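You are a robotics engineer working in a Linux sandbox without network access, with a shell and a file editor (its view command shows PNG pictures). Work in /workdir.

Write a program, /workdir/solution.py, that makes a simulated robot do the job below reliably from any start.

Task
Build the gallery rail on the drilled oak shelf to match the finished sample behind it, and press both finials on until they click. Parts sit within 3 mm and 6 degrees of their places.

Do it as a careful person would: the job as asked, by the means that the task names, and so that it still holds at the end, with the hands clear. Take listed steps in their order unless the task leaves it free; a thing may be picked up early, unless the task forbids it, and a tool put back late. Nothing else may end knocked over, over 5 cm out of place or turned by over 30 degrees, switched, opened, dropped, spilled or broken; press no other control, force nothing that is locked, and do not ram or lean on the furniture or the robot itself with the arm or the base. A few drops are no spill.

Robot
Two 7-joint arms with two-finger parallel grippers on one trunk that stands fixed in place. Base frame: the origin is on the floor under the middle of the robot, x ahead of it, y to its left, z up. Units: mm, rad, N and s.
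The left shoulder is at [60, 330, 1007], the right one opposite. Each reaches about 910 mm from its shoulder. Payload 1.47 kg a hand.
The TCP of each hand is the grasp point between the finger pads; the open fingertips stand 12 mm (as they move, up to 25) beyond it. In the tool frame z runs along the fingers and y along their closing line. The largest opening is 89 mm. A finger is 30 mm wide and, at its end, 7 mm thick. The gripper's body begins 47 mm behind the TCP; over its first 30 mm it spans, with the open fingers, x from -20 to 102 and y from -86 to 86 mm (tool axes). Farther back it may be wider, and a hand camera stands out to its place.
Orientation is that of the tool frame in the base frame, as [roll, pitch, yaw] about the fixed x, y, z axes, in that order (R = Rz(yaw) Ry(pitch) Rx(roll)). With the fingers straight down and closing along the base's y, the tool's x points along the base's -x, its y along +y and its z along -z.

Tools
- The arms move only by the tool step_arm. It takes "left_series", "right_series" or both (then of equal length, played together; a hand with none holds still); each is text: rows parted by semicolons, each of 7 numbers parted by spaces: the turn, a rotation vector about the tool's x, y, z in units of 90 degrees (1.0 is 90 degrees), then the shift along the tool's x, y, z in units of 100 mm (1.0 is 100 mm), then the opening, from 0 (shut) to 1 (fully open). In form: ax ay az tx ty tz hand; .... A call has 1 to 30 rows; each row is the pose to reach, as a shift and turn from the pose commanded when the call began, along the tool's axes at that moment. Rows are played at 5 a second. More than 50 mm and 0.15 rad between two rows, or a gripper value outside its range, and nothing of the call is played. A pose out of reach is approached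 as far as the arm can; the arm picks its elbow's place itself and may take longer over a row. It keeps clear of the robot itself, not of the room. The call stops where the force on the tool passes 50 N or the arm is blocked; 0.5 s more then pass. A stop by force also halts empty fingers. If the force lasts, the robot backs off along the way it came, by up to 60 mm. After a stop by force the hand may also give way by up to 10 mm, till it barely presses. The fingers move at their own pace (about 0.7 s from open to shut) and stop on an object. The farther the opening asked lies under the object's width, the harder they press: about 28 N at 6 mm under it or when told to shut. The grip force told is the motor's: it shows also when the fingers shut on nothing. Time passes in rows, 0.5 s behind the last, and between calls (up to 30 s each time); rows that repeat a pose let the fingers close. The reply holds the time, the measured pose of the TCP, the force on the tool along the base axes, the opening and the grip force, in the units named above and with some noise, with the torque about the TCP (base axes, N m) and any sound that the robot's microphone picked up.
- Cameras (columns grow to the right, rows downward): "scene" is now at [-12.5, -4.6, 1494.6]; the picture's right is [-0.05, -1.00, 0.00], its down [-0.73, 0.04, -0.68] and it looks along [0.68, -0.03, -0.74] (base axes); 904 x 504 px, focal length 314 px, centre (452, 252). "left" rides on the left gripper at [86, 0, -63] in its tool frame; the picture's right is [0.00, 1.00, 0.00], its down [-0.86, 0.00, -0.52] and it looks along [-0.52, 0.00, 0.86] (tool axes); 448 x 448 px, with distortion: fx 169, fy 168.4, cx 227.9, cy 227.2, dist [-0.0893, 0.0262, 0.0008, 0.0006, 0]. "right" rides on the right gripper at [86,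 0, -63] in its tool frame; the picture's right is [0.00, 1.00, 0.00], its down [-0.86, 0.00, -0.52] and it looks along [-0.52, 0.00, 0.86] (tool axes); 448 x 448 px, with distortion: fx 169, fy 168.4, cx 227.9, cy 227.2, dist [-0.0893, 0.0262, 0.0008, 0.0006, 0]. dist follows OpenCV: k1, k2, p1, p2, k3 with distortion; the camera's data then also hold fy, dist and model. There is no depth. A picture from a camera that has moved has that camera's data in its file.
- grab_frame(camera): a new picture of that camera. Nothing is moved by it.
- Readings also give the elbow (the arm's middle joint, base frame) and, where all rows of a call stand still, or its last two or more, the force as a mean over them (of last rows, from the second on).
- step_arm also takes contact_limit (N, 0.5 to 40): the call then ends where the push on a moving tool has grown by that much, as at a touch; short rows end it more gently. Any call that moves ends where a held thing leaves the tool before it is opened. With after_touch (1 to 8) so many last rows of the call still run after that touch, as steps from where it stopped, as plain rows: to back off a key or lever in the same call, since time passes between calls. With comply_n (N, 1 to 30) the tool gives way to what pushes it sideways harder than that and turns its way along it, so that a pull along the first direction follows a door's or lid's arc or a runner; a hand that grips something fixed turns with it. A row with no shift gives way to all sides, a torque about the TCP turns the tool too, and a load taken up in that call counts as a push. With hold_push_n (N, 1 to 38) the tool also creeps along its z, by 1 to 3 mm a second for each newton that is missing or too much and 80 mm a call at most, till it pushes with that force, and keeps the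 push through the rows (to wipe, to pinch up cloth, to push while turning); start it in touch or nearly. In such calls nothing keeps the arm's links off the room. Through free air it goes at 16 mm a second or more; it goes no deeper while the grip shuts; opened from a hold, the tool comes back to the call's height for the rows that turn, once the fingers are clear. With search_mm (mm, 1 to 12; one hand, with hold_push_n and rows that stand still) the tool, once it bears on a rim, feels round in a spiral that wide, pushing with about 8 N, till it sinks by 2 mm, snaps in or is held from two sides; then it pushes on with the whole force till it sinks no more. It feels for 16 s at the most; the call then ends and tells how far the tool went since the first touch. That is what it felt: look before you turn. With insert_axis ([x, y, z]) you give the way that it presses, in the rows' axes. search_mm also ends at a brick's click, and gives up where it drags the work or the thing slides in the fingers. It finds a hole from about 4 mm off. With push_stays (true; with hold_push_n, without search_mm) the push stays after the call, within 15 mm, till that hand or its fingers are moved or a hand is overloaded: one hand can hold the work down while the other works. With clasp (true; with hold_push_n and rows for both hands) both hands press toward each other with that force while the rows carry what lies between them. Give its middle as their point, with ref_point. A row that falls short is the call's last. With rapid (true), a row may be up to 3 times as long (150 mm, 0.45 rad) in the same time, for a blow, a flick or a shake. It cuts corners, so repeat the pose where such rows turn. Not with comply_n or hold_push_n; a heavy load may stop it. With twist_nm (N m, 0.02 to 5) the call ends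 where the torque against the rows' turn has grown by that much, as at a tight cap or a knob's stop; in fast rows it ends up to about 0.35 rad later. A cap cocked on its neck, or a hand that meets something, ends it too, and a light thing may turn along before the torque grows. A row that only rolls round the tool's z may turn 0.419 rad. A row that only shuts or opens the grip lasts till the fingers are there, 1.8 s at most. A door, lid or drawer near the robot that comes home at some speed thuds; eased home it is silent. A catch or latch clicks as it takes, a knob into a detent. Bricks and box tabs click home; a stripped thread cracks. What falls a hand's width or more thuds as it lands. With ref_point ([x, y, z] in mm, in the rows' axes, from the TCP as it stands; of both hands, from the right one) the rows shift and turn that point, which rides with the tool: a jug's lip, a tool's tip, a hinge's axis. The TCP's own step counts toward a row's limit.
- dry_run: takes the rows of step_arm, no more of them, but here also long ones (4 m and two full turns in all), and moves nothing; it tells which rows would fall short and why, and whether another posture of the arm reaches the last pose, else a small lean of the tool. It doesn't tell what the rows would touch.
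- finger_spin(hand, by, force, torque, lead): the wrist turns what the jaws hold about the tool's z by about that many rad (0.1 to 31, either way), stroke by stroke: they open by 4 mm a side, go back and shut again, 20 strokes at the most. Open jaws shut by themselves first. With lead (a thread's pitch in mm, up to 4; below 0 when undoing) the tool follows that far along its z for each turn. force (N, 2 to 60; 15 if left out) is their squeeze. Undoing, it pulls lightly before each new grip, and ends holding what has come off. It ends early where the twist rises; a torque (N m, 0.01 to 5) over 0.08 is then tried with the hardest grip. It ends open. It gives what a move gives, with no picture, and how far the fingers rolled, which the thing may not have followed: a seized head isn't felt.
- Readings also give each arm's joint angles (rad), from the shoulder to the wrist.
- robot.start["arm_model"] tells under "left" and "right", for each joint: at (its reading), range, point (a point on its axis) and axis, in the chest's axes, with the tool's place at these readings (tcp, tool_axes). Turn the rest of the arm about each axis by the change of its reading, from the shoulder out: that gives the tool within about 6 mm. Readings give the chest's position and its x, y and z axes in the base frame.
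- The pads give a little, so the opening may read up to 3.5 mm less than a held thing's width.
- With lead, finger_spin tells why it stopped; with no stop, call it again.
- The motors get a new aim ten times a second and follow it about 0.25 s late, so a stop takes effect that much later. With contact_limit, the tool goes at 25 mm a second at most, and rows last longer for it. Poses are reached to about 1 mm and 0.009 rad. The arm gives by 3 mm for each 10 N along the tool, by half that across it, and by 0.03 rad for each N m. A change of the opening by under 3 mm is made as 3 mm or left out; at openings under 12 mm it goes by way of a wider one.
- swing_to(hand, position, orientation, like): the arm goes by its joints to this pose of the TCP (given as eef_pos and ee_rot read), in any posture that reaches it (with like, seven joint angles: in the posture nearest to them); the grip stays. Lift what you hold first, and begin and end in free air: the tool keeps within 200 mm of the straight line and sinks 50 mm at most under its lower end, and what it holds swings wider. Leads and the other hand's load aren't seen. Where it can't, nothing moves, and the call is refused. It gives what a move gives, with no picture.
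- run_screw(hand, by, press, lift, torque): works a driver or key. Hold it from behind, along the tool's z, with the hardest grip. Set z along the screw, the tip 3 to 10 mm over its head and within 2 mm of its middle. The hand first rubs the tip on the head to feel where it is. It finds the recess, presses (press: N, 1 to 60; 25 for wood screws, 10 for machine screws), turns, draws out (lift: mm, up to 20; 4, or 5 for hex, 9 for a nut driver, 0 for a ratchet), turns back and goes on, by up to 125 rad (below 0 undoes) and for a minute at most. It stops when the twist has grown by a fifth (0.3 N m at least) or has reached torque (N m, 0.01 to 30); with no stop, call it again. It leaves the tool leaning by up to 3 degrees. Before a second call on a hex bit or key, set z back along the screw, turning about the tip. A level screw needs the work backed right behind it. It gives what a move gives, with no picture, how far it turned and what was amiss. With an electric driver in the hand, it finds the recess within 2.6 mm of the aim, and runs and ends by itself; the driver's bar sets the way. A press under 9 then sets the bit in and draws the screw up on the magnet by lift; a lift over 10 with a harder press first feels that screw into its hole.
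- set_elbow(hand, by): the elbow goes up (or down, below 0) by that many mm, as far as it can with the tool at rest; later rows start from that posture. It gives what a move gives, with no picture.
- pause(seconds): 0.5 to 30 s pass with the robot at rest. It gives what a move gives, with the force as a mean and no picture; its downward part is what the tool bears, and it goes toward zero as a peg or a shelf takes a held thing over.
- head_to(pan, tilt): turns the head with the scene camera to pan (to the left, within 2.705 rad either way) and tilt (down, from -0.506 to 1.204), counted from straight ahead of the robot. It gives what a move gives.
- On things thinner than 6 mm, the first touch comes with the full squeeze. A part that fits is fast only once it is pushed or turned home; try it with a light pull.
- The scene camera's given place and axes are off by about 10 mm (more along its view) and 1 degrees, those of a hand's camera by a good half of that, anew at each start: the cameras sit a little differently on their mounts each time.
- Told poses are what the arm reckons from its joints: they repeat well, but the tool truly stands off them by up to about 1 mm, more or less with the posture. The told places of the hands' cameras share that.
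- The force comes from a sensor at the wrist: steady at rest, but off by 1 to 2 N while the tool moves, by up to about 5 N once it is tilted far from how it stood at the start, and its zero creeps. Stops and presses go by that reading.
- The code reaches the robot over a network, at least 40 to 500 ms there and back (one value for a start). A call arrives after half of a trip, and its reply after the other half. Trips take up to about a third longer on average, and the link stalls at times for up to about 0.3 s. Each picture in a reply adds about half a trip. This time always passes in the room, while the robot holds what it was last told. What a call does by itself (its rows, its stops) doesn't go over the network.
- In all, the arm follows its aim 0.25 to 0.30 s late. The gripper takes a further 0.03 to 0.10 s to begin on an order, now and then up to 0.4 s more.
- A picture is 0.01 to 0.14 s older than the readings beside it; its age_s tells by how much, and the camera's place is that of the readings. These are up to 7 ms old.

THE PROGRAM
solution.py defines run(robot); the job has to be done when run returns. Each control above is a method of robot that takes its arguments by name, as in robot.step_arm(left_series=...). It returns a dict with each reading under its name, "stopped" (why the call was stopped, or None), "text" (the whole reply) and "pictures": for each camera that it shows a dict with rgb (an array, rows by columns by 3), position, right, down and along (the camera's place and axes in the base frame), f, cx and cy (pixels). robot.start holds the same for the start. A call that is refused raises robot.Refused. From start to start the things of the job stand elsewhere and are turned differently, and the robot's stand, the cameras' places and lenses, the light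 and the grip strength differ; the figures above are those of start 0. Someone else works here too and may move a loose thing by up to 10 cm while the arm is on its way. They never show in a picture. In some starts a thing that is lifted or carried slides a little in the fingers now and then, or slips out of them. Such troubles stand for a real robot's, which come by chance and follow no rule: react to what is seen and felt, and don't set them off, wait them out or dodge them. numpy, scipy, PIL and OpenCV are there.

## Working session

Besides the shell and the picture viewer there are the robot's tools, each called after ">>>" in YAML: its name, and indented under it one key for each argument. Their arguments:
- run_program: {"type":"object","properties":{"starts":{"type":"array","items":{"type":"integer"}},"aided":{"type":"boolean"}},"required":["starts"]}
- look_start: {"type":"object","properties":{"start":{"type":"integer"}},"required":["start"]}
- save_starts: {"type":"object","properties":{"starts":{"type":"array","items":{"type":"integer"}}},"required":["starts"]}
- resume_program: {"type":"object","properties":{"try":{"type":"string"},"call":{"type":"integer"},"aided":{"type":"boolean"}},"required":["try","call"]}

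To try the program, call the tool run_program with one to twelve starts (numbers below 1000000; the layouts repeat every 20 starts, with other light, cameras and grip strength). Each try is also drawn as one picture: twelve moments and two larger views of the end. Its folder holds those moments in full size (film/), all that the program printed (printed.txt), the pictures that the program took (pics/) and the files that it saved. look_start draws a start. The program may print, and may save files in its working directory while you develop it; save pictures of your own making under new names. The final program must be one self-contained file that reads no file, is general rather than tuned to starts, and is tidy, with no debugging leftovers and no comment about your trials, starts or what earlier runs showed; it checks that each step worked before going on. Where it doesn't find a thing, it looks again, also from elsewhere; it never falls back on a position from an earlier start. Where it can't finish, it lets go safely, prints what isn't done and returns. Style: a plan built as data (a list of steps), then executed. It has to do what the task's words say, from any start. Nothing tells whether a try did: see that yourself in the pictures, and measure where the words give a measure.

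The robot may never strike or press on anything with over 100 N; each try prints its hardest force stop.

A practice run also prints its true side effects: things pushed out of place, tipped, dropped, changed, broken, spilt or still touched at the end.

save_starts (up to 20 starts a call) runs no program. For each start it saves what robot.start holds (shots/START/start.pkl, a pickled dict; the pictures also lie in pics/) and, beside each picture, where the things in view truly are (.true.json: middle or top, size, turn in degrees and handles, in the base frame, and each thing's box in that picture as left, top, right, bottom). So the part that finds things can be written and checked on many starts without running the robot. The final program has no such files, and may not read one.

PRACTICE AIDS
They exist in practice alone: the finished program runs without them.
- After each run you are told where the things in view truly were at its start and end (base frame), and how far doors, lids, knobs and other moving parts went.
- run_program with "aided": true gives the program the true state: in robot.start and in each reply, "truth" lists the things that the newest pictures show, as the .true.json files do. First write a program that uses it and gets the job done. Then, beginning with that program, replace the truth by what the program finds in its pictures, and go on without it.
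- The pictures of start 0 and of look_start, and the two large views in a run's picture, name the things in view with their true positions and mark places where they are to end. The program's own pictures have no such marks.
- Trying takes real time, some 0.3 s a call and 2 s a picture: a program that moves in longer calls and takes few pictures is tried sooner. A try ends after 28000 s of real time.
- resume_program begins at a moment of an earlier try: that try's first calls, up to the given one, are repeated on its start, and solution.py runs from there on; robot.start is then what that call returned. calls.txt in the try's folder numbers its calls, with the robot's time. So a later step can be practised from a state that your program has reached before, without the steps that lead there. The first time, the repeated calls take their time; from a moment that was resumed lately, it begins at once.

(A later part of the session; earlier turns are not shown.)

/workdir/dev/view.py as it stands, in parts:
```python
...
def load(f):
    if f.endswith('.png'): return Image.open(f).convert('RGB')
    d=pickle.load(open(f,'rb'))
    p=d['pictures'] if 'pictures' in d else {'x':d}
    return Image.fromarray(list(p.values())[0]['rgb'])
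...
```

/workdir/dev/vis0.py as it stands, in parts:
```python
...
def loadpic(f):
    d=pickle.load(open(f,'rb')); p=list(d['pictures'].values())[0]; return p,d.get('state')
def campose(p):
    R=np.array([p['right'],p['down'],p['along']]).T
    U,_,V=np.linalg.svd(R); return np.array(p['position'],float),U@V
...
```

View /workdir/dev/v.png

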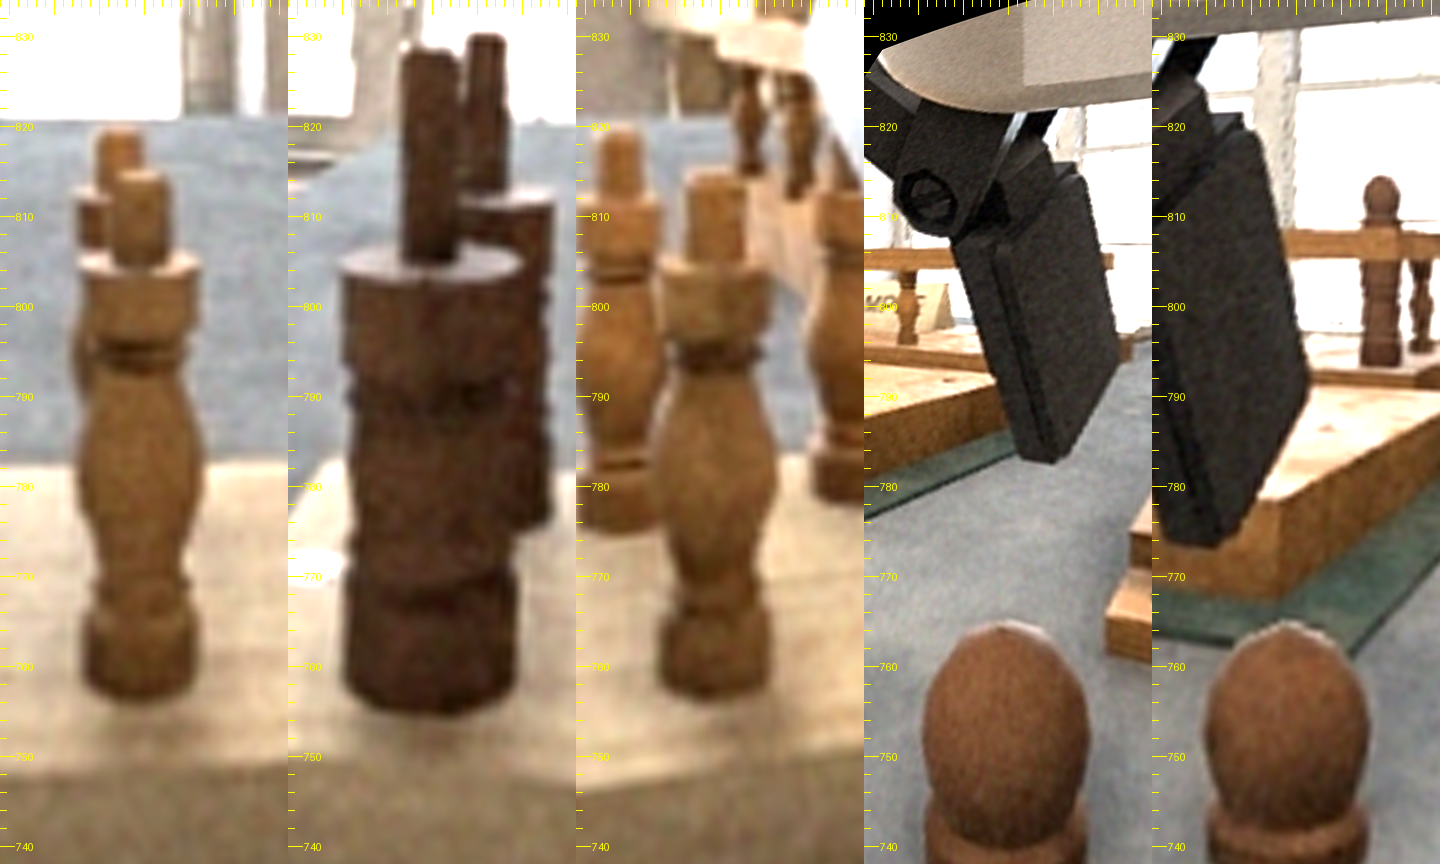

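```bash
cd /workdir
cat > dev/ba1.py <<'EOF'
import sys; sys.path.insert(0,'dev')
from vis0 import *
np.set_printoptions(precision=2,suppress=True,linewidth=150)
MR=Rot.from_euler('xyz',[-31.19,0,89.96],degrees=True).as_matrix()
for h,H in (('l','left'),('r','right')):
    for i in range(10):
        p,st=loadpic(f'runs/004_start0/{h}{i}.pkl')
        c,R=campose(p); T=R@MR.T
        print(h,i,c-T@[86.3,0,-63.5]-st[H+'_eef_pos'], st[H+'_eef_pos'])
for s in range(6):
    d=pickle.load(open(f'shots/{s}/start.pkl','rb'))
    for H in ('left','right'):
        c,R=campose(d['pictures'][H]); T=Rot.from_euler('xyz',d[H+'_ee_rot']).as_matrix()
        print(s,H,c-T@[86.3,0,-63.5]-d[H+'_eef_pos'],np.degrees(Rot.from_matrix(T.T@R).as_euler('xyz')), d['pictures'][H]['cx'],d['pictures'][H]['dist'], np.array(d['arm_model'][H]['tcp'])+d['chest position']-d[H+'_eef_pos'])
EOF
python3 dev/ba1.py
cat > dev/lib1.py <<'EOF'
import numpy as np, pickle, time
from scipy.spatial.transform import Rotation as Rot
np.set_printoptions(precision=2,suppress=True,linewidth=150)
SH={'left':np.array([60,330,1007.]),'right':np.array([60,-330,1007.])}
def tool(yaw=0.0, lean=0.0, roll=0.0):
    return Rot.from_euler('ZXY', [yaw, roll, -lean], degrees=True).as_matrix() @ np.diag([1.0,-1,-1])
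def radial(h,p): return np.degrees(np.arctan2(p[1]-SH[h][1],p[0]-SH[h][0]))
class Bot:
    def __init__(s, robot):
        s.r = robot; s.last = robot.start
        s.open = {h: robot.start[h+'_opening'] for h in ('left','right')}
        s.cmd={h:s.pose(h) for h in s.open}
    def pose(s, h):
        return np.array(s.last[h+'_eef_pos']), Rot.from_euler('xyz', s.last[h+'_ee_rot']).as_matrix()
    def sync(s,h): s.cmd[h]=s.pose(h)
    def txt(s, rows): return '; '.join(' '.join('%.5f' % v for v in r) for r in rows)
    def path(s,h,way,op=None,step=40,hold=0,astep=0.12,**kw):
        if op is not None: s.open[h]=op
        p,R=s.cmd[h]; poses=[]
        for q,Q in way:
            q=p if q is None else np.array(q,float)
            if Q is None: Q=R
            rv = Rot.from_matrix(R.T @ Q).as_rotvec()
            n = max(1, int(np.ceil(max(np.linalg.norm(q-p)/step, np.linalg.norm(rv)/astep))))
            poses+=[(p+(q-p)*i/n, R@Rot.from_rotvec(rv*i/n).as_matrix()) for i in range(1,n+1)]
            p,R=q,Q
        poses+=[poses[-1]]*hold
        for k in range(0,len(poses),30):
            p0,R0=s.cmd[h]
            rows=[list(Rot.from_matrix(R0.T@R).as_rotvec()/(np.pi/2))+list(R0.T@(p-p0)/100)+[min(1,s.open[h]/88.7)] for p,R in poses[k:k+30]]
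            s.last=s.r.step_arm(**{h+'_series':s.txt(rows)},**kw)
            s.cmd[h]=poses[k:k+30][-1]
            if s.last['stopped'] or 'hold_push_n' in kw or 'comply_n' in kw:
                s.sync(h); break
        return s.last
    def go(s,h,p=None,R=None,**kw): return s.path(h,[(p,R)],**kw)
    def rel(s,h,d,**kw): return s.go(h,s.cmd[h][0]+d,**kw)
    def st(s,h,tag=''):
        L=s.last; extra={k:v for k,v in L.items() if not k.startswith(('left','right','chest','head','time','text','pictures','truth','stopped'))}
        print(tag,'t',L['time'],'p',L[h+'_eef_pos'],'F',L[h+'_ft_force'],'T',L[h+'_wrist_torque'],'op',L[h+'_opening'],L[h+'_grasp_force'],L['stopped'] or '',extra or '')
    def snap(s, cam, name):
        d = s.r.grab_frame(camera=cam)
        d['state']={k:v for k,v in s.last.items() if k not in('pictures','truth')}
        pickle.dump(d, open('%s.pkl' % name, 'wb'))
        return d
    def flip(s):
        for h,y in (('left',300),('right',-300)):
            s.path(h,[([500,y*1.2,1000],tool(90,0)),([560,y,960],tool(0,20))])
EOF
cat dev/lib1.py > solution.py; cat >> solution.py <<'EOF'

def run(robot):
    b = Bot(robot)
    b.flip()
    h='left'
    P=np.array([676,263,0.]); R=tool(radial(h,P),20)
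    zg=800
    b.go(h,P+[0,0,870],R,op=30,hold=2); b.snap(h,'a0')
    b.go(h,P+[0,0,zg],step=20,hold=1); b.st(h,'down'); b.snap(h,'a1')
    b.go(h,op=0,hold=3); b.st(h,'grip'); b.snap(h,'a2')
    b.rel(h,[0,0,15],step=5); b.st(h,'lift')
    b.rel(h,[0,0,60],step=20,hold=1); b.st(h,'lift'); b.snap(h,'a3')
    H=np.array([683,98,0.]); R=tool(radial(h,H),20)
    b.go(h,H+[0,0,875],R)
    z0=zg+13
    for k,d in enumerate([(0,0),(1,0),(2,0),(3,0),(-1,0),(-2,0),(0,1),(0,2),(0,-1),(0,-2)]):
        b.go(h,H+[*d,z0+2],R,step=20,hold=2); b.st(h,'over %s'%(d,))
        if k in(0,9): b.snap(h,'b%d'%k)
        b.go(h,H+[*d,z0-12],R,step=2,contact_limit=5); b.st(h,'   in')
        b.last=robot.pause(seconds=0.5); b.st(h,'   pause')
        if k==0: b.snap(h,'c0')
        b.go(h,H+[*d,z0+4],R,step=5)
    for d in [(2.5,0),(0,-3)]:
        b.go(h,H+[*d,z0+2],R,step=20,hold=2); b.st(h,'over %s'%(d,))
        b.go(h,hold=2,hold_push_n=8,search_mm=5,insert_axis=list(R.T@[0,0,-1])); b.st(h,'search'); print(b.last['text'][-300:])
        b.rel(h,[0,0,14],step=5)
    b.snap(h,'b10')
EOF
```

```text
l 0 [ 1.07  0.05 -0.01] [684.4, 108.8, 910.8]
l 1 [0.77 0.31 0.13] [684.8, 110.2, 851.6]
l 2 [0.8  0.27 0.1 ] [644.7, 110.0, 849.9]
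l 3 [ 1.   -0.05  0.19] [684.8, 80.5, 850.2]
l 4 [1.15 0.53 0.45] [675.4, 109.9, 850.5]
l 5 [0.96 0.2  0.17] [725.6, 110.5, 849.6]
l 6 [1.06 0.07 0.31] [674.9, 68.9, 850.4]
l 7 [ 0.92 -0.49  0.95] [760.4, 148.2, 849.1]
l 8 [0.86 0.19 0.04] [721.9, 125.2, 849.3]
l 9 [1.08 0.15 0.34] [698.3, 133.1, 848.6]
r 0 [-0.84  0.51  0.22] [684.7, -129.4, 911.1]
r 1 [-1.12  0.71  0.05] [685.5, -130.5, 850.8]
r 2 [-1.1   0.58  0.16] [645.2, -129.7, 831.5]
r 3 [-0.53  0.5   0.39] [685.2, -99.7, 830.4]
r 4 [-0.71  0.75  0.19] [674.8, -130.5, 830.7]
r 5 [-0.69  0.46  0.29] [725.8, -130.1, 821.0]
r 6 [-0.8   0.53  0.24] [674.9, -89.6, 811.3]
r 7 [-0.74  0.67  0.09] [774.9, -180.0, 811.0]
r 8 [-0.67  0.59  0.24] [644.6, -90.5, 840.7]
r 9 [-1.26  0.39 -0.06] [645.6, -151.4, 840.6]
0 left [1.1  0.18 0.3 ] [-31.1   -0.01  89.98] 227.9 [-0.09  0.03  0.    0.    0.  ] [ 0.1 -0.1 -0.1]
0 right [-0.9  0.7  0.2] [-31.11   0.01  89.93] 227.9 [-0.09  0.03  0.    0.    0.  ] [ 0.   0.1 -0.1]
1 left [-0.6  0.8  0. ] [-31.18   0.05  90.  ] 227.9 [-0.09  0.03  0.    0.    0.  ] [-0.2  0.  -0.2]
1 right [-0.1  -0.92  0.6 ] [-31.16   0.03  90.  ] 227.9 [-0.09  0.03  0.    0.    0.  ] [-0.1 -0.1  0.1]
2 left [1.   0.61 0.4 ] [-31.16  -0.08  90.04] 227.9 [-0.09  0.03  0.    0.    0.  ] [ 0.2 -0.2  0.3]
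2 right [-1.27  0.35  0.37] [-31.04  -0.14  89.95] 227.9 [-0.09  0.03  0.    0.    0.  ] [-0.1 -0.   0.1]
3 left [-0.4  1.2  0.7] [-31.16   0.02  89.98] 227.9 [-0.09  0.03  0.    0.    0.  ] [ 0.1 -0.1  0.3]
3 right [-0.4  -1.43  0.5 ] [-31.14  -0.01  90.  ] 227.9 [-0.09  0.03  0.    0.    0.  ] [0.3 0.  0.1]
4 left [-0.93 -0.6   0.13] [-31.06  -0.04  90.12] 227.9 [-0.09  0.03  0.    0.    0.  ] [ 0.  -0.2 -0.1]
4 right [ 1.35 -0.38  0.55] [-31.     0.04  90.06] 227.9 [-0.09  0.03  0.    0.    0.  ] [0.1 0.2 0.1]
5 left [-0.67  0.55  0.27] [-31.16   0.02  89.97] 227.9 [-0.09  0.03  0.    0.    0.  ] [ 0.2 -0.2  0.3]
5 right [ 0.27 -0.92  0.03] [-31.19  -0.04  90.05] 227.9 [-0.09  0.03  0.    0.    0.  ] [ 0.2 -0.3  0. ]
```

>>> run_program:
  starts: [0]

```text
start 0: the program ran to its end; ended at 107 s after 62 calls; force stops 0; side effects: gr spindle4 is still touched; picture: runs/006_start0/film.png
truly, at the start (base frame, mm): drilled oak shelf middle [745.0, -10.0, 751.0], turned -90.0 degrees; turned spindle middle [676.0, 371.0, 781.0], turned -90.0 degrees; turned spindle middle [676.0, 335.0, 781.0], turned -90.0 degrees; turned spindle middle [676.0, 299.0, 781.0], turned -90.0 degrees; turned spindle middle [676.0, 263.0, 781.0], turned -90.0 degrees; turned spindle middle [724.0, 371.0, 781.0], turned -90.0 degrees; turned spindle middle [724.0, 335.0, 781.0], turned -90.0 degrees; turned spindle middle [724.0, 299.0, 781.0], turned -90.0 degrees; turned spindle middle [724.0, 263.0, 781.0], turned -90.0 degrees; dark corner post middle [676.0, 407.0, 788.0], turned -90.0 degrees; short top rail middle [755.0, -305.0, 747.0], turned -81.0 degrees; dark corner post middle [724.0, 407.0, 788.0], turned -90.0 degrees; short top rail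 middle [716.0, -395.0, 747.0], turned -108.0 degrees; long top rail middle [561.0, -3.0, 747.0], turned -90.0 degrees; dark finial middle [597.0, -241.0, 752.0], turned -67.0 degrees; dark finial middle [640.0, -312.0, 752.0], turned -112.0 degrees
truly, at the end (base frame, mm): drilled oak shelf middle [745.0, -10.0, 751.0], turned -90.0 degrees; turned spindle middle [676.0, 371.0, 781.0], turned -90.0 degrees; turned spindle middle [676.0, 335.0, 781.0], turned -90.0 degrees; turned spindle middle [676.0, 299.0, 781.0], turned -90.0 degrees; turned spindle middle [687.0, 90.0, 781.0], turned -106.0 degrees; turned spindle middle [724.0, 371.0, 781.0], turned -90.0 degrees; turned spindle middle [724.0, 335.0, 781.0], turned -90.0 degrees; turned spindle middle [724.0, 299.0, 781.0], turned -90.0 degrees; turned spindle middle [724.0, 263.0, 781.0], turned -90.0 degrees; dark corner post middle [676.0, 407.0, 788.0], turned -90.0 degrees; short top rail middle [755.0, -305.0, 747.0], turned -81.0 degrees; dark corner post middle [724.0, 407.0, 788.0], turned -90.0 degrees; short top rail middle [716.0, -395.0, 747.0], turned -108.0 degrees; long top rail middle [561.0, -3.0, 747.0], turned -90.0 degrees; dark finial middle [597.0, -241.0, 752.0], turned -67.0 degrees; dark finial middle [640.0, -312.0, 752.0], turned -112.0 degrees
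1] op 14.5 28.0  
   in t 65.2 p [683.1, 99.3, 811.7] F [0.0, 0.2, 0.0] T [-0.01, -0.01, -0.01] op 14.5 28.3 stopped in row 6 (left hand): the force on the tool changed by as much as was asked; the commanded pose now lies on the row's line, as far along as the tool got 
   pause t 66.2 p [682.1, 99.5, 811.6] F [0.0, -0.1, -0.2] T [0.02, -0.01, 0.0] op 14.5 27.8  
over (0, -1) t 68.5 p [682.2, 97.4, 814.6] F [0.2, 0.1, 0.1] T [0.0, 0.02, -0.01] op 14.5 28.3  
   in t 70.3 p [682.9, 96.9, 810.5] F [0.1, 0.3, -0.1] T [-0.03, 0.0, -0.02] op 14.5 27.7 stopped in row 6 (left hand): the force on the tool changed by as much as was asked; the commanded pose now lies on the row's line, as far along as the tool got 
   pause t 71.4 p [682.0, 98.0, 810.5] F [0.2, 0.2, -0.2] T [-0.01, 0.01, -0.01] op 14.5 27.6  
over (0, -2) t 73.7 p [682.0, 96.8, 814.9] F [-0.1, 0.1, 0.1] T [-0.01, -0.02, -0.01] op 14.5 27.8  
   in t 75.8 p [683.5, 96.2, 808.9] F [-0.1, 0.2, 0.1] T [-0.01, -0.02, -0.02] op 14.5 27.3 stopped in row 7 (left hand): the force on the tool changed by as much as was asked; the commanded pose now lies on the row's line, as far along as the tool got 
   pause t 76.9 p [682.4, 96.3, 809.0] F [0.2, 0.4, 0.0] T [-0.03, 0.03, -0.02] op 14.5 28.1  
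over (2.5, 0) t 79.1 p [684.5, 98.2, 815.5] F [-0.1, 0.0, -0.1] T [0.01, -0.03, 0.0] op 14.5 28.1  
search t 84.6 p [688.5, 97.6, 789.9] F [0.1, 0.5, 1.5] T [-0.02, -0.01, -0.01] op 14.5 28.0 stopped in row 3 (left hand): it sank and bears again, or is held from two sides; the commanded pose is now the measured one {'the left tool went since the first touch': [1.9, 0.2, -17.2]}
ent since the first touch: [1.9, 0.2, -17.2]
chest position: [0.1, 0.0, 1006.9]
chest axes: [[1.0, 0.0, 0.0], [0.0, 1.0, 0.0], [0.0, 0.0, 1.0]]
head pan, tilt: [-0.051, 0.827]
stopped in row 3 (left hand): it sank and bears again, or is held from two sides; the commanded pose is now the measured one
over (0, -3) t 87.0 p [683.4, 94.9, 814.9] F [-0.3, 0.3, 0.0] T [-0.03, -0.05, -0.01] op 14.5 27.9  
search t 105.8 p [688.4, 91.2, 790.0] F [2.0, 1.6, 6.8] T [0.02, 0.02, -0.01] op 14.5 28.0  {'the left tool went since the first touch': [4.0, -3.5, 0.0]}
71]
right_elbow: [83.2, -344.0, 1303.2]
left joints allow a turn about the tool's z of: [3.665, -3.665]
the left tool went since the first touch: [4.0, -3.5, 0.0]
chest position: [0.0, 0.0, 1006.9]
chest axes: [[1.0, 0.0, 0.0001], [0.0, 1.0, 0.0], [-0.0001, 0.0, 1.0]]
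head pan, tilt: [-0.051, 0.827]
```

```bash
cd /workdir; cat runs/006_start0/printed.txt | cut -c1-250 | head -28; R=runs/006_start0; python3 dev/view.py $R/a0.pkl $R/a1.pkl $R/a2.pkl $R/a3.pkl $R/b0.pkl $R/c0.pkl $R/b9.pkl $R/b10.pkl -s 2.2 -c 4 --norot --crop 124,160,324,380
```

```text
down t 16.0 p [675.3, 262.6, 800.0] F [0.1, 0.0, 0.3] T [0.02, 0.02, 0.0] op 29.9 0.1  
grip t 17.9 p [675.4, 262.7, 800.3] F [0.1, 0.0, 0.3] T [0.01, 0.01, 0.0] op 14.8 28.2  
lift t 19.2 p [675.4, 262.6, 814.9] F [-0.3, 0.1, 0.2] T [0.0, -0.04, -0.01] op 14.8 27.8  
lift t 20.6 p [675.3, 262.3, 875.4] F [0.1, 0.3, -0.1] T [-0.03, 0.0, -0.02] op 14.8 27.8  
over (0, 0) t 25.6 p [682.3, 98.0, 815.5] F [0.1, 0.1, -0.2] T [0.0, 0.0, 0.0] op 14.8 28.0  
   in t 27.9 p [682.7, 97.6, 803.0] F [-1.0, 1.3, 3.0] T [-0.02, 0.06, -0.03] op 14.8 28.0  
   pause t 29.0 p [682.7, 97.6, 803.0] F [-1.4, 1.1, 3.0] T [0.02, 0.0, -0.01] op 14.8 28.0  
over (1, 0) t 31.7 p [683.4, 97.5, 814.9] F [0.0, 0.1, 0.0] T [-0.01, 0.0, -0.01] op 14.8 27.8  
   in t 33.7 p [683.4, 97.2, 803.5] F [-2.1, 1.1, 3.5] T [0.02, 0.0, 0.0] op 14.8 27.3  
   pause t 34.8 p [683.4, 97.2, 803.5] F [-1.9, 1.3, 3.5] T [-0.01, 0.03, -0.02] op 14.8 27.7  
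over (2, 0) t 37.4 p [684.9, 97.1, 814.7] F [0.2, 0.3, 0.0] T [-0.03, 0.02, -0.02] op 14.8 27.7  
   in t 39.5 p [684.4, 97.0, 803.3] F [-1.8, 1.0, 3.6] T [0.0, 0.04, -0.02] op 14.8 27.1  
   pause t 40.5 p [684.4, 97.0, 803.3] F [-1.8, 1.0, 3.7] T [-0.01, 0.04, -0.02] op 14.8 27.5  
over (3, 0) t 43.2 p [685.7, 97.0, 814.6] F [-0.1, 0.3, 0.1] T [-0.02, -0.02, -0.02] op 14.8 28.0  
   in t 45.4 p [685.1, 97.1, 805.8] F [0.1, 0.2, 0.9] T [-0.02, -0.01, -0.03] op 14.5 28.1 stopped in row 7 (left hand): the force on the tool changed by as much as was asked; the commanded pose now lies on the row's line, as far along as the tool go
   pause t 46.5 p [685.1, 97.1, 805.8] F [0.3, 0.1, 0.3] T [0.0, -0.01, -0.02] op 14.5 27.7  
over (-1, 0) t 48.9 p [682.7, 97.9, 814.7] F [0.2, 0.1, -0.4] T [-0.02, 0.0, -0.01] op 14.5 28.0  
   in t 50.6 p [683.1, 97.8, 812.3] F [0.4, 0.5, 0.1] T [-0.04, 0.0, -0.03] op 14.5 28.2 stopped in row 6 (left hand): the force on the tool changed by as much as was asked; the commanded pose now lies on the row's line, as far along as the tool got 
   pause t 51.7 p [683.1, 97.7, 812.3] F [0.0, 0.4, 0.4] T [0.0, 0.0, -0.01] op 14.5 27.6  
over (-2, 0) t 53.7 p [680.6, 98.5, 814.7] F [0.1, 0.2, 0.0] T [-0.01, 0.01, -0.01] op 14.5 27.6  
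   in t 55.4 p [681.3, 98.1, 812.4] F [-0.1, 0.4, 0.4] T [-0.02, -0.05, 0.0] op 14.5 28.2 stopped in row 5 (left hand): the force on the tool changed by as much as was asked; the commanded pose now lies on the row's line, as far along as the tool got
   pause t 56.4 p [680.2, 98.0, 812.3] F [0.0, 0.0, -0.1] T [-0.01, 0.0, 0.0] op 14.5 27.9  
over (0, 1) t 58.5 p [682.1, 99.1, 814.8] F [-0.3, 0.1, -0.1] T [0.0, -0.05, 0.0] op 14.5 28.0  
   in t 60.1 p [682.8, 99.4, 811.7] F [0.1, 0.2, -0.3] T [-0.03, -0.01, -0.01] op 14.5 28.0 stopped in row 5 (left hand): the force on the tool changed by as much as was asked; the commanded pose now lies on the row's line, as far along as the tool g
   pause t 61.2 p [681.7, 99.5, 811.8] F [-0.1, 0.2, -0.1] T [-0.01, -0.02, -0.01] op 14.5 27.9  
over (0, 2) t 63.4 p [682.7, 100.0, 815.3] F [0.2, 0.1, -0.1] T [-0.01, 0.01, -0.01] op 14.5 28.0  
   in t 65.2 p [683.1, 99.3, 811.7] F [0.0, 0.2, 0.0] T [-0.01, -0.01, -0.01] op 14.5 28.3 stopped in row 6 (left hand): the force on the tool changed by as much as was asked; the commanded pose now lies on the row's line, as far along as the tool go
   pause t 66.2 p [682.1, 99.5, 811.6] F [0.0, -0.1, -0.2] T [0.02, -0.01, 0.0] op 14.5 27.8  
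```

View /workdir/dev/v.png

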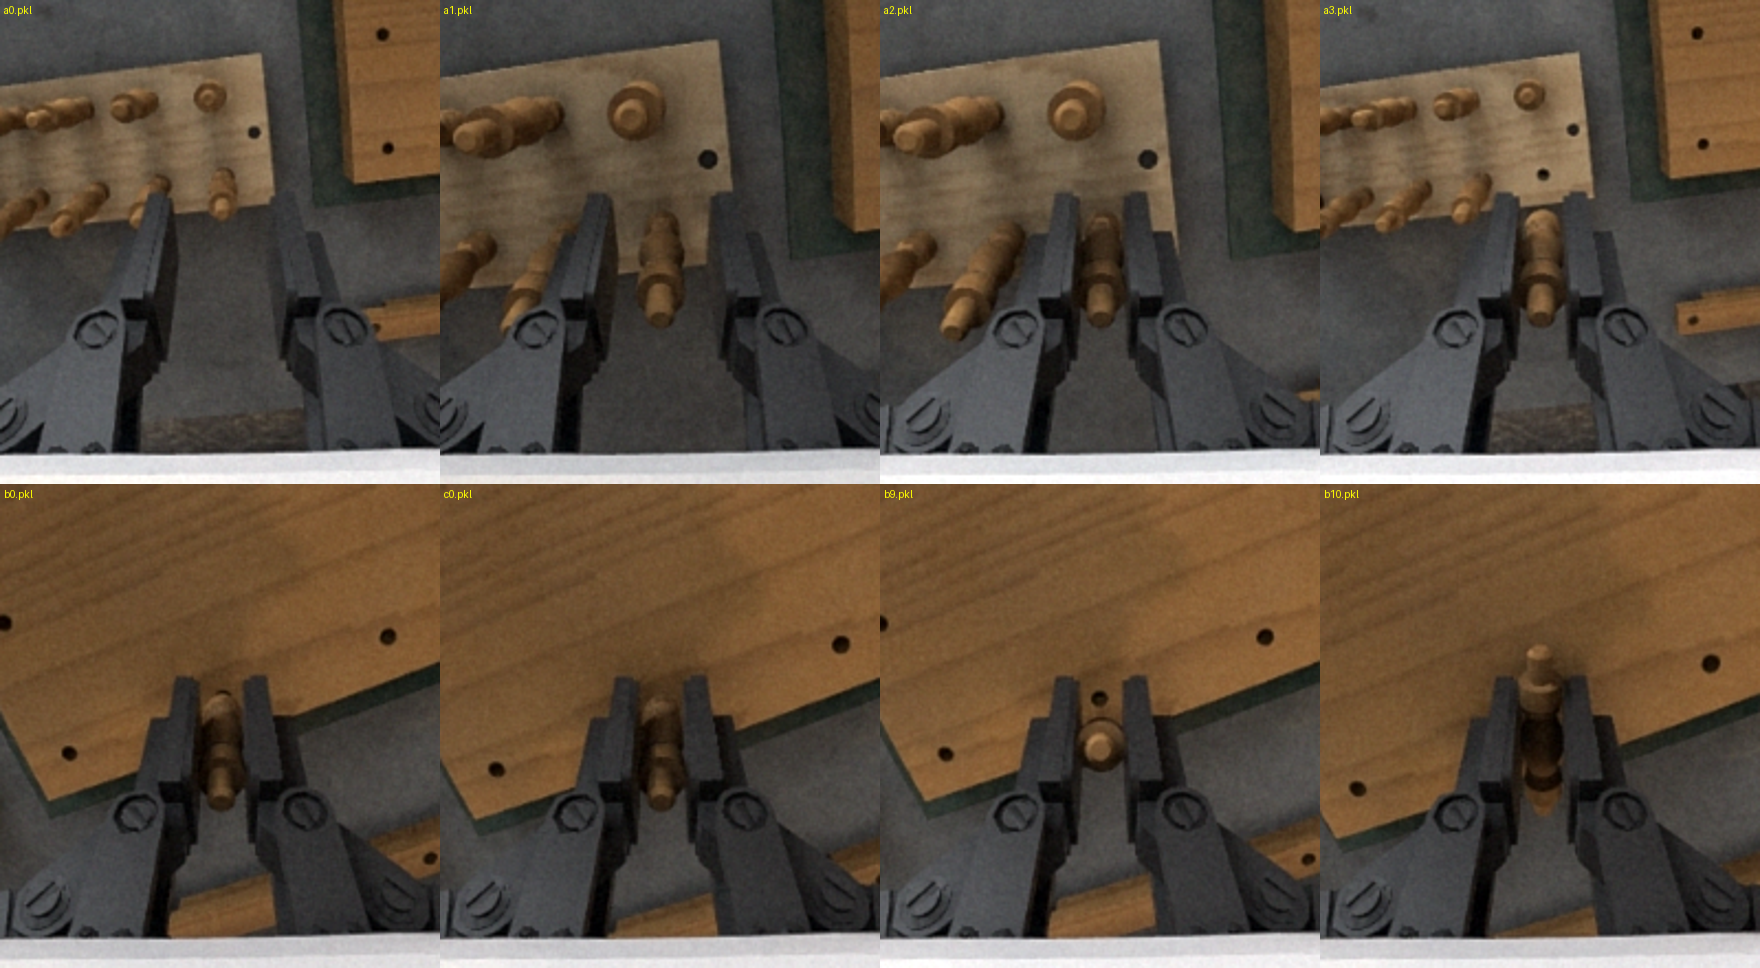

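```bash
cd /workdir
cat dev/lib1.py > solution.py; cat >> solution.py <<'EOF'

def run(robot):
    b = Bot(robot)
    b.flip()
    h='left'
    def test(P,zg,H,offs,tag,lean=20):
        P=np.array([*P,0.]); R=tool(radial(h,P),lean)
        P=P-R[:,2]*[1,1,0]*17
        b.go(h,P+[0,0,880],R,op=30)
        b.go(h,P+[0,0,zg],step=20,hold=2)
        b.go(h,op=0,hold=3); b.st(h,'grip'); b.snap(h,tag+'0')
        q,Q=b.pose(h); tip=Q.T@(np.array([*(P+R[:,2]*17)[:2],748])-q)
        b.path(h,[(P+[0,0,zg+15],None),(P+[0,0,900],None)],step=10)
        H=np.array([*H,761.]); R=tool(radial(h,H),lean)
        B=H-R@tip
        b.go(h,B+[0,0,80],R)
        def tp():
            q,Q=b.pose(h); return R[:2,:2].T@(q+Q@tip-H)[:2]*[1/np.cos(np.radians(lean)),1], (q+Q@tip-H)[2].round(1)
        for k,d in enumerate(offs):
            d=R@np.array([d[0],d[1],0]); d[2]=0
            b.go(h,B+d+[0,0,1.5],R,step=20,hold=1); t0=tp()
            b.go(h,B+d+[0,0,-11],R,step=1.2,contact_limit=4); print(tag,offs[k],'over',*t0,'end',*tp(),b.last[h+'_ft_force'],b.last[h+'_opening'],'STOP' if b.last['stopped'] else '')
            if k==len(offs)-1: break
            b.rel(h,[0,0,2+761-(b.pose(h)[0]+R@tip)[2]],step=5)
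        b.snap(h,tag+'1')
        b.go(h,op=30,hold=3); b.snap(h,tag+'2')
        b.rel(h,[0,0,80],step=20)
    test((676,407),808,(683,170),[(0,0),(0,1),(0,1.5),(0,2),(0,2.5),(0,-1),(0,-1.5),(0,-2),(0,-2.5),(1,0),(1.5,0),(2,0),(2.5,0),(-1,0),(-1.5,0),(-2,0),(-2.5,0),(0,0)],'p')
    test((676,263),817,(683,26),[(0,0),(0,1),(0,1.5),(0,2),(0,2.5),(0,-1),(0,-1.5),(0,-2),(0,-2.5),(0,0),(1,0),(1.5,0),(2,0),(2.5,0),(-1,0),(-1.5,0),(-2,0),(-2.5,0),(0,0)],'s')
EOF
```

```text
(no output)
```

>>> run_program:
  starts: [0]

```text
start 0: the program ran to its end; ended at 189 s after 131 calls; force stops 0; side effects: none; picture: runs/007_start0/film.png
truly, at the start (base frame, mm): drilled oak shelf middle [745.0, -10.0, 751.0], turned -90.0 degrees; turned spindle middle [676.0, 371.0, 781.0], turned -90.0 degrees; turned spindle middle [676.0, 335.0, 781.0], turned -90.0 degrees; turned spindle middle [676.0, 299.0, 781.0], turned -90.0 degrees; turned spindle middle [676.0, 263.0, 781.0], turned -90.0 degrees; turned spindle middle [724.0, 371.0, 781.0], turned -90.0 degrees; turned spindle middle [724.0, 335.0, 781.0], turned -90.0 degrees; turned spindle middle [724.0, 299.0, 781.0], turned -90.0 degrees; turned spindle middle [724.0, 263.0, 781.0], turned -90.0 degrees; dark corner post middle [676.0, 407.0, 788.0], turned -90.0 degrees; short top rail middle [755.0, -305.0, 747.0], turned -81.0 degrees; dark corner post middle [724.0, 407.0, 788.0], turned -90.0 degrees; short top rail middle [716.0, -395.0, 747.0], turned -108.0 degrees; long top rail middle [561.0, -3.0, 747.0], turned -90.0 degrees; dark finial middle [597.0, -241.0, 752.0], turned -67.0 degrees; dark finial middle [640.0, -312.0, 752.0], turned -112.0 degrees
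truly, at the end (base frame, mm): drilled oak shelf middle [743.0, -10.0, 751.0], turned -89.0 degrees; turned spindle middle [676.0, 371.0, 781.0], turned -90.0 degrees; turned spindle middle [676.0, 335.0, 781.0], turned -90.0 degrees; turned spindle middle [676.0, 299.0, 781.0], turned -90.0 degrees; turned spindle middle [709.0, 8.0, 769.0], turned -110.0 degrees; turned spindle middle [724.0, 371.0, 781.0], turned -90.0 degrees; turned spindle middle [724.0, 335.0, 781.0], turned -90.0 degrees; turned spindle middle [724.0, 299.0, 781.0], turned -90.0 degrees; turned spindle middle [724.0, 263.0, 781.0], turned -90.0 degrees; dark corner post middle [620.0, 174.0, 751.0], turned -94.0 degrees; short top rail middle [755.0, -305.0, 747.0], turned -81.0 degrees; dark corner post middle [724.0, 407.0, 788.0], turned -90.0 degrees; short top rail middle [716.0, -395.0, 747.0], turned -108.0 degrees; long top rail middle [561.0, -3.0, 747.0], turned -90.0 degrees; dark finial middle [597.0, -241.0, 752.0], turned -67.0 degrees; dark finial middle [640.0, -312.0, 752.0], turned -112.0 degrees
 [-0.35 -1.83] -0.2 [0.0, 0.2, 0.3] 19.2 STOP
p (0, -2.5) over [-0.33 -2.74] 1.8 end [-0.07 -2.5 ] -0.1 [0.1, 0.2, 0.3] 19.2 STOP
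p (1, 0) over [ 0.43 -0.22] 0.8 end [-0.   -0.18] -0.6 [-0.2, 0.1, -0.2] 19.2 STOP
p (1.5, 0) over [1.92 0.34] 1.4 end [2.04 0.82] -0.3 [0.0, 0.2, 0.4] 19.2 STOP
p (2, 0) over [ 1.96 -0.23] 1.9 end [ 2.25 -0.31] -0.2 [0.0, -0.1, 0.5] 19.2 STOP
p (2.5, 0) over [ 2.13 -0.43] 1.9 end [ 2.54 -0.43] -0.2 [0.4, 0.0, 0.4] 19.2 STOP
p (-1, 0) over [-2.44 -0.44] 1.0 end [-1.2   0.47] -10.1 [0.2, -2.3, 2.3] 19.2 
p (-1.5, 0) over [-1.95 -0.1 ] 1.1 end [-1.88 -0.29] -10.2 [0.0, 0.2, 1.3] 19.2 
p (-2, 0) over [-2.22  0.07] 1.4 end [-2.48 -0.17] -10.1 [0.5, 0.0, 1.0] 19.2 
p (-2.5, 0) over [-3.79  0.37] 2.3 end [-2.77  0.25] -10.1 [0.4, 0.0, 1.0] 19.2 
p (0, 0) over [-1.61  0.43] 1.4 end [-0.71  0.1 ] -0.1 [-0.2, 0.1, 0.7] 19.2 STOP
grip t 104.5 p [669.8, 264.3, 817.4] F [0.1, 0.0, 0.1] T [0.01, 0.03, 0.0] op 12.8 28.1  
s (0, 0) over [ 0.23 -0.14] 0.8 end [0.95 0.18] -0.7 [0.4, -0.1, 0.4] 12.8 STOP
s (0, 1) over [-0.4   0.39] 2.3 end [-0.45  1.5 ] -1.9 [0.1, -0.5, 0.7] 12.8 STOP
s (0, 1.5) over [-0.3  -0.05] 2.0 end [-0.41  0.68] -10.6 [0.3, -2.5, 0.8] 12.8 
s (0, 2) over [-0.08  0.89] 1.5 end [-0.17  0.82] -10.5 [-0.4, 0.3, 2.2] 12.8 
s (0, 2.5) over [-0.64  0.57] 0.8 end [-0.78  1.19] -10.6 [-0.3, -0.3, 1.7] 12.4 
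s (0, -1) over [-0.98 -1.72] 0.3 end [-0.8 -1.8] -0.6 [0.1, 0.0, 0.3] 12.4 STOP
s (0, -1.5) over [-0.09 -1.66] 2.3 end [ 0.36 -1.44] -0.6 [0.1, 0.2, 0.5] 12.4 STOP
s (0, -2) over [-0.02 -2.46] 0.9 end [ 0.2  -2.24] -0.7 [0.1, 0.1, 0.5] 12.4 STOP
s (0, -2.5) over [-0.25 -2.41] 0.8 end [ 0.33 -2.15] -0.8 [0.1, 0.0, 0.7] 12.4 STOP
s (0, 0) over [-0.93 -0.73] 1.4 end [-0.35 -0.46] -0.7 [0.3, -0.2, 0.2] 12.4 STOP
s (1, 0) over [ 0.81 -0.13] 0.6 end [1.79 0.28] -1.1 [0.3, 0.1, 0.9] 12.4 STOP
s (1.5, 0) over [-0.17 -0.32] 1.8 end [0.4  0.17] -1.0 [0.4, -0.1, 0.3] 12.4 STOP
s (2, 0) over [ 1.88 -0.51] 2.0 end [ 2.23 -0.24] -1.0 [-0.1, 0.0, 0.5] 12.4 STOP
s (2.5, 0) over [1.7 0.1] 1.8 end [2.55 0.24] -1.3 [0.3, 0.4, 0.5] 12.4 STOP
s (-1, 0) over [-1.56 -0.43] 1.5 end [-0.71 -0.06] -1.4 [0.4, 0.1, 0.5] 12.4 STOP
s (-1.5, 0) over [-1.79  0.24] 1.8 end [-1.82 -0.74] -1.3 [0.2, 0.1, 0.6] 12.4 STOP
s (-2, 0) over [-2.09  0.02] 1.7 end [-1.55 -0.02] -1.6 [0.5, -0.1, 0.4] 12.4 STOP
s (-2.5, 0) over [-3.34  0.54] 1.5 end [-2.93  0.33] -2.0 [0.4, 0.1, 0.4] 12.4 STOP
s (0, 0) over [-0.49 -0.28] 1.3 end [ 0.5  -0.11] -2.3 [0.1, 0.2, 0.4] 12.4 STOP
```

```bash
cd /workdir; R=runs/007_start0; head -8 $R/printed.txt;  python3 dev/view.py $R/p0.pkl $R/p1.pkl $R/p2.pkl $R/s0.pkl $R/s1.pkl $R/s2.pkl -s 2 -c 6 --norot --crop 164,200,304,360
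```

```text
grip t 17.5 p [669.8, 405.6, 808.1] F [0.3, 0.4, 0.3] T [-0.03, 0.03, -0.02] op 19.2 28.0  
p (0, 0) over [-0.36  1.06] 1.7 end [ 0.17 -0.11] -10.1 [0.4, 1.4, 1.0] 19.2 
p (0, 1) over [-0.04  1.5 ] 1.2 end [-0.63  0.29] -9.9 [0.6, 1.6, 0.2] 19.2 STOP
p (0, 1.5) over [0.64 2.56] 1.1 end [0.52 2.49] 0.2 [-0.3, 0.1, 0.4] 19.2 STOP
p (0, 2) over [-1.14  2.37] 0.9 end [-0.66  1.3 ] -1.2 [0.1, 1.8, 0.8] 19.2 STOP
p (0, 2.5) over [-0.15  3.9 ] 1.7 end [0.07 4.01] 0.0 [0.1, 0.2, 0.3] 19.2 STOP
p (0, -1) over [ 0.47 -1.25] 0.9 end [ 0.72 -1.11] -0.1 [0.0, 0.0, 0.4] 19.2 STOP
p (0, -1.5) over [-0.38 -2.17] 2.0 end [-0.18 -1.87] -0.2 [0.3, 0.2, 0.4] 19.2 STOP
```

View /workdir/dev/v.png

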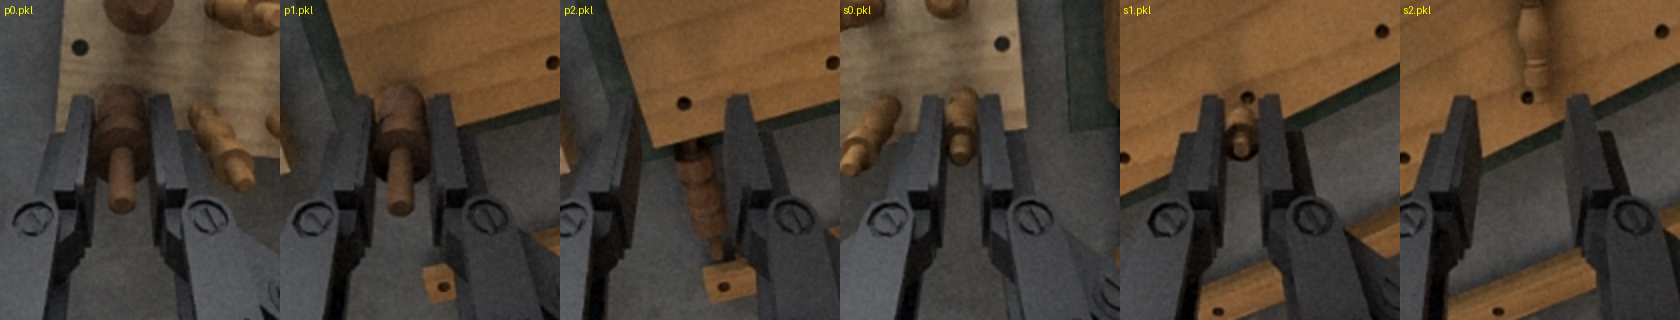

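```bash
cd /workdir
cat dev/lib1.py > solution.py; cat >> solution.py <<'EOF'

def run(robot):
    b = Bot(robot)
    b.flip()
    h='left'; log=[]
    rng=np.random.default_rng(0)
    def rec():
        log.append((b.cmd[h],b.last[h+'_eef_pos'],b.last[h+'_ee_rot'],b.last[h+'_joint angles']))
    p=np.array([700,150,880.]); R=tool(-16,25)
    b.go(h,p,R,hold=1)
    for i in range(40):
        b.go(h,p+rng.uniform(-3,3,3),Rot.from_rotvec(rng.uniform(-0.02,0.02,3)).as_matrix()@R,hold=1); rec()
    for i in range(25):
        b.go(h,p,tool(-16+0.1*i,25),hold=0); rec()
    for i in range(15):
        b.go(h,p,tool(-16,25+0.15*i),hold=0); rec()
    for i in range(15):
        b.go(h,p,tool(-16,25,0.15*i),hold=0); rec()
    pickle.dump(log,open('log.pkl','wb'))
EOF
```

```text
(no output)
```

>>> run_program:
  starts: [0]

```text
start 0: the program ran to its end; ended at 101 s after 98 calls; force stops 0; side effects: none; picture: runs/008_start0/film.png
truly, at the start (base frame, mm): drilled oak shelf middle [745.0, -10.0, 751.0], turned -90.0 degrees; turned spindle middle [676.0, 371.0, 781.0], turned -90.0 degrees; turned spindle middle [676.0, 335.0, 781.0], turned -90.0 degrees; turned spindle middle [676.0, 299.0, 781.0], turned -90.0 degrees; turned spindle middle [676.0, 263.0, 781.0], turned -90.0 degrees; turned spindle middle [724.0, 371.0, 781.0], turned -90.0 degrees; turned spindle middle [724.0, 335.0, 781.0], turned -90.0 degrees; turned spindle middle [724.0, 299.0, 781.0], turned -90.0 degrees; turned spindle middle [724.0, 263.0, 781.0], turned -90.0 degrees; dark corner post middle [676.0, 407.0, 788.0], turned -90.0 degrees; short top rail middle [755.0, -305.0, 747.0], turned -81.0 degrees; dark corner post middle [724.0, 407.0, 788.0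], turned -90.0 degrees; short top rail middle [716.0, -395.0, 747.0], turned -108.0 degrees; long top rail middle [561.0, -3.0, 747.0], turned -90.0 degrees; dark finial middle [597.0, -241.0, 752.0], turned -67.0 degrees; dark finial middle [640.0, -312.0, 752.0], turned -112.0 degrees
truly, at the end (base frame, mm): drilled oak shelf middle [745.0, -10.0, 751.0], turned -90.0 degrees; turned spindle middle [676.0, 371.0, 781.0], turned -90.0 degrees; turned spindle middle [676.0, 335.0, 781.0], turned -90.0 degrees; turned spindle middle [676.0, 299.0, 781.0], turned -90.0 degrees; turned spindle middle [676.0, 263.0, 781.0], turned -90.0 degrees; turned spindle middle [724.0, 371.0, 781.0], turned -90.0 degrees; turned spindle middle [724.0, 335.0, 781.0], turned -90.0 degrees; turned spindle middle [724.0, 299.0, 781.0], turned -90.0 degrees; turned spindle middle [724.0, 263.0, 781.0], turned -90.0 degrees; dark corner post middle [676.0, 407.0, 788.0], turned -90.0 degrees; short top rail middle [755.0, -305.0, 747.0], turned -81.0 degrees; dark corner post middle [724.0, 407.0, 788.0], turned -90.0 degrees; short top rail middle [716.0, -395.0, 747.0], turned -108.0 degrees; long top rail middle [561.0, -3.0, 747.0], turned -90.0 degrees; dark finial middle [597.0, -241.0, 752.0], turned -67.0 degrees; dark finial middle [640.0, -312.0, 752.0], turned -112.0 degrees
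```

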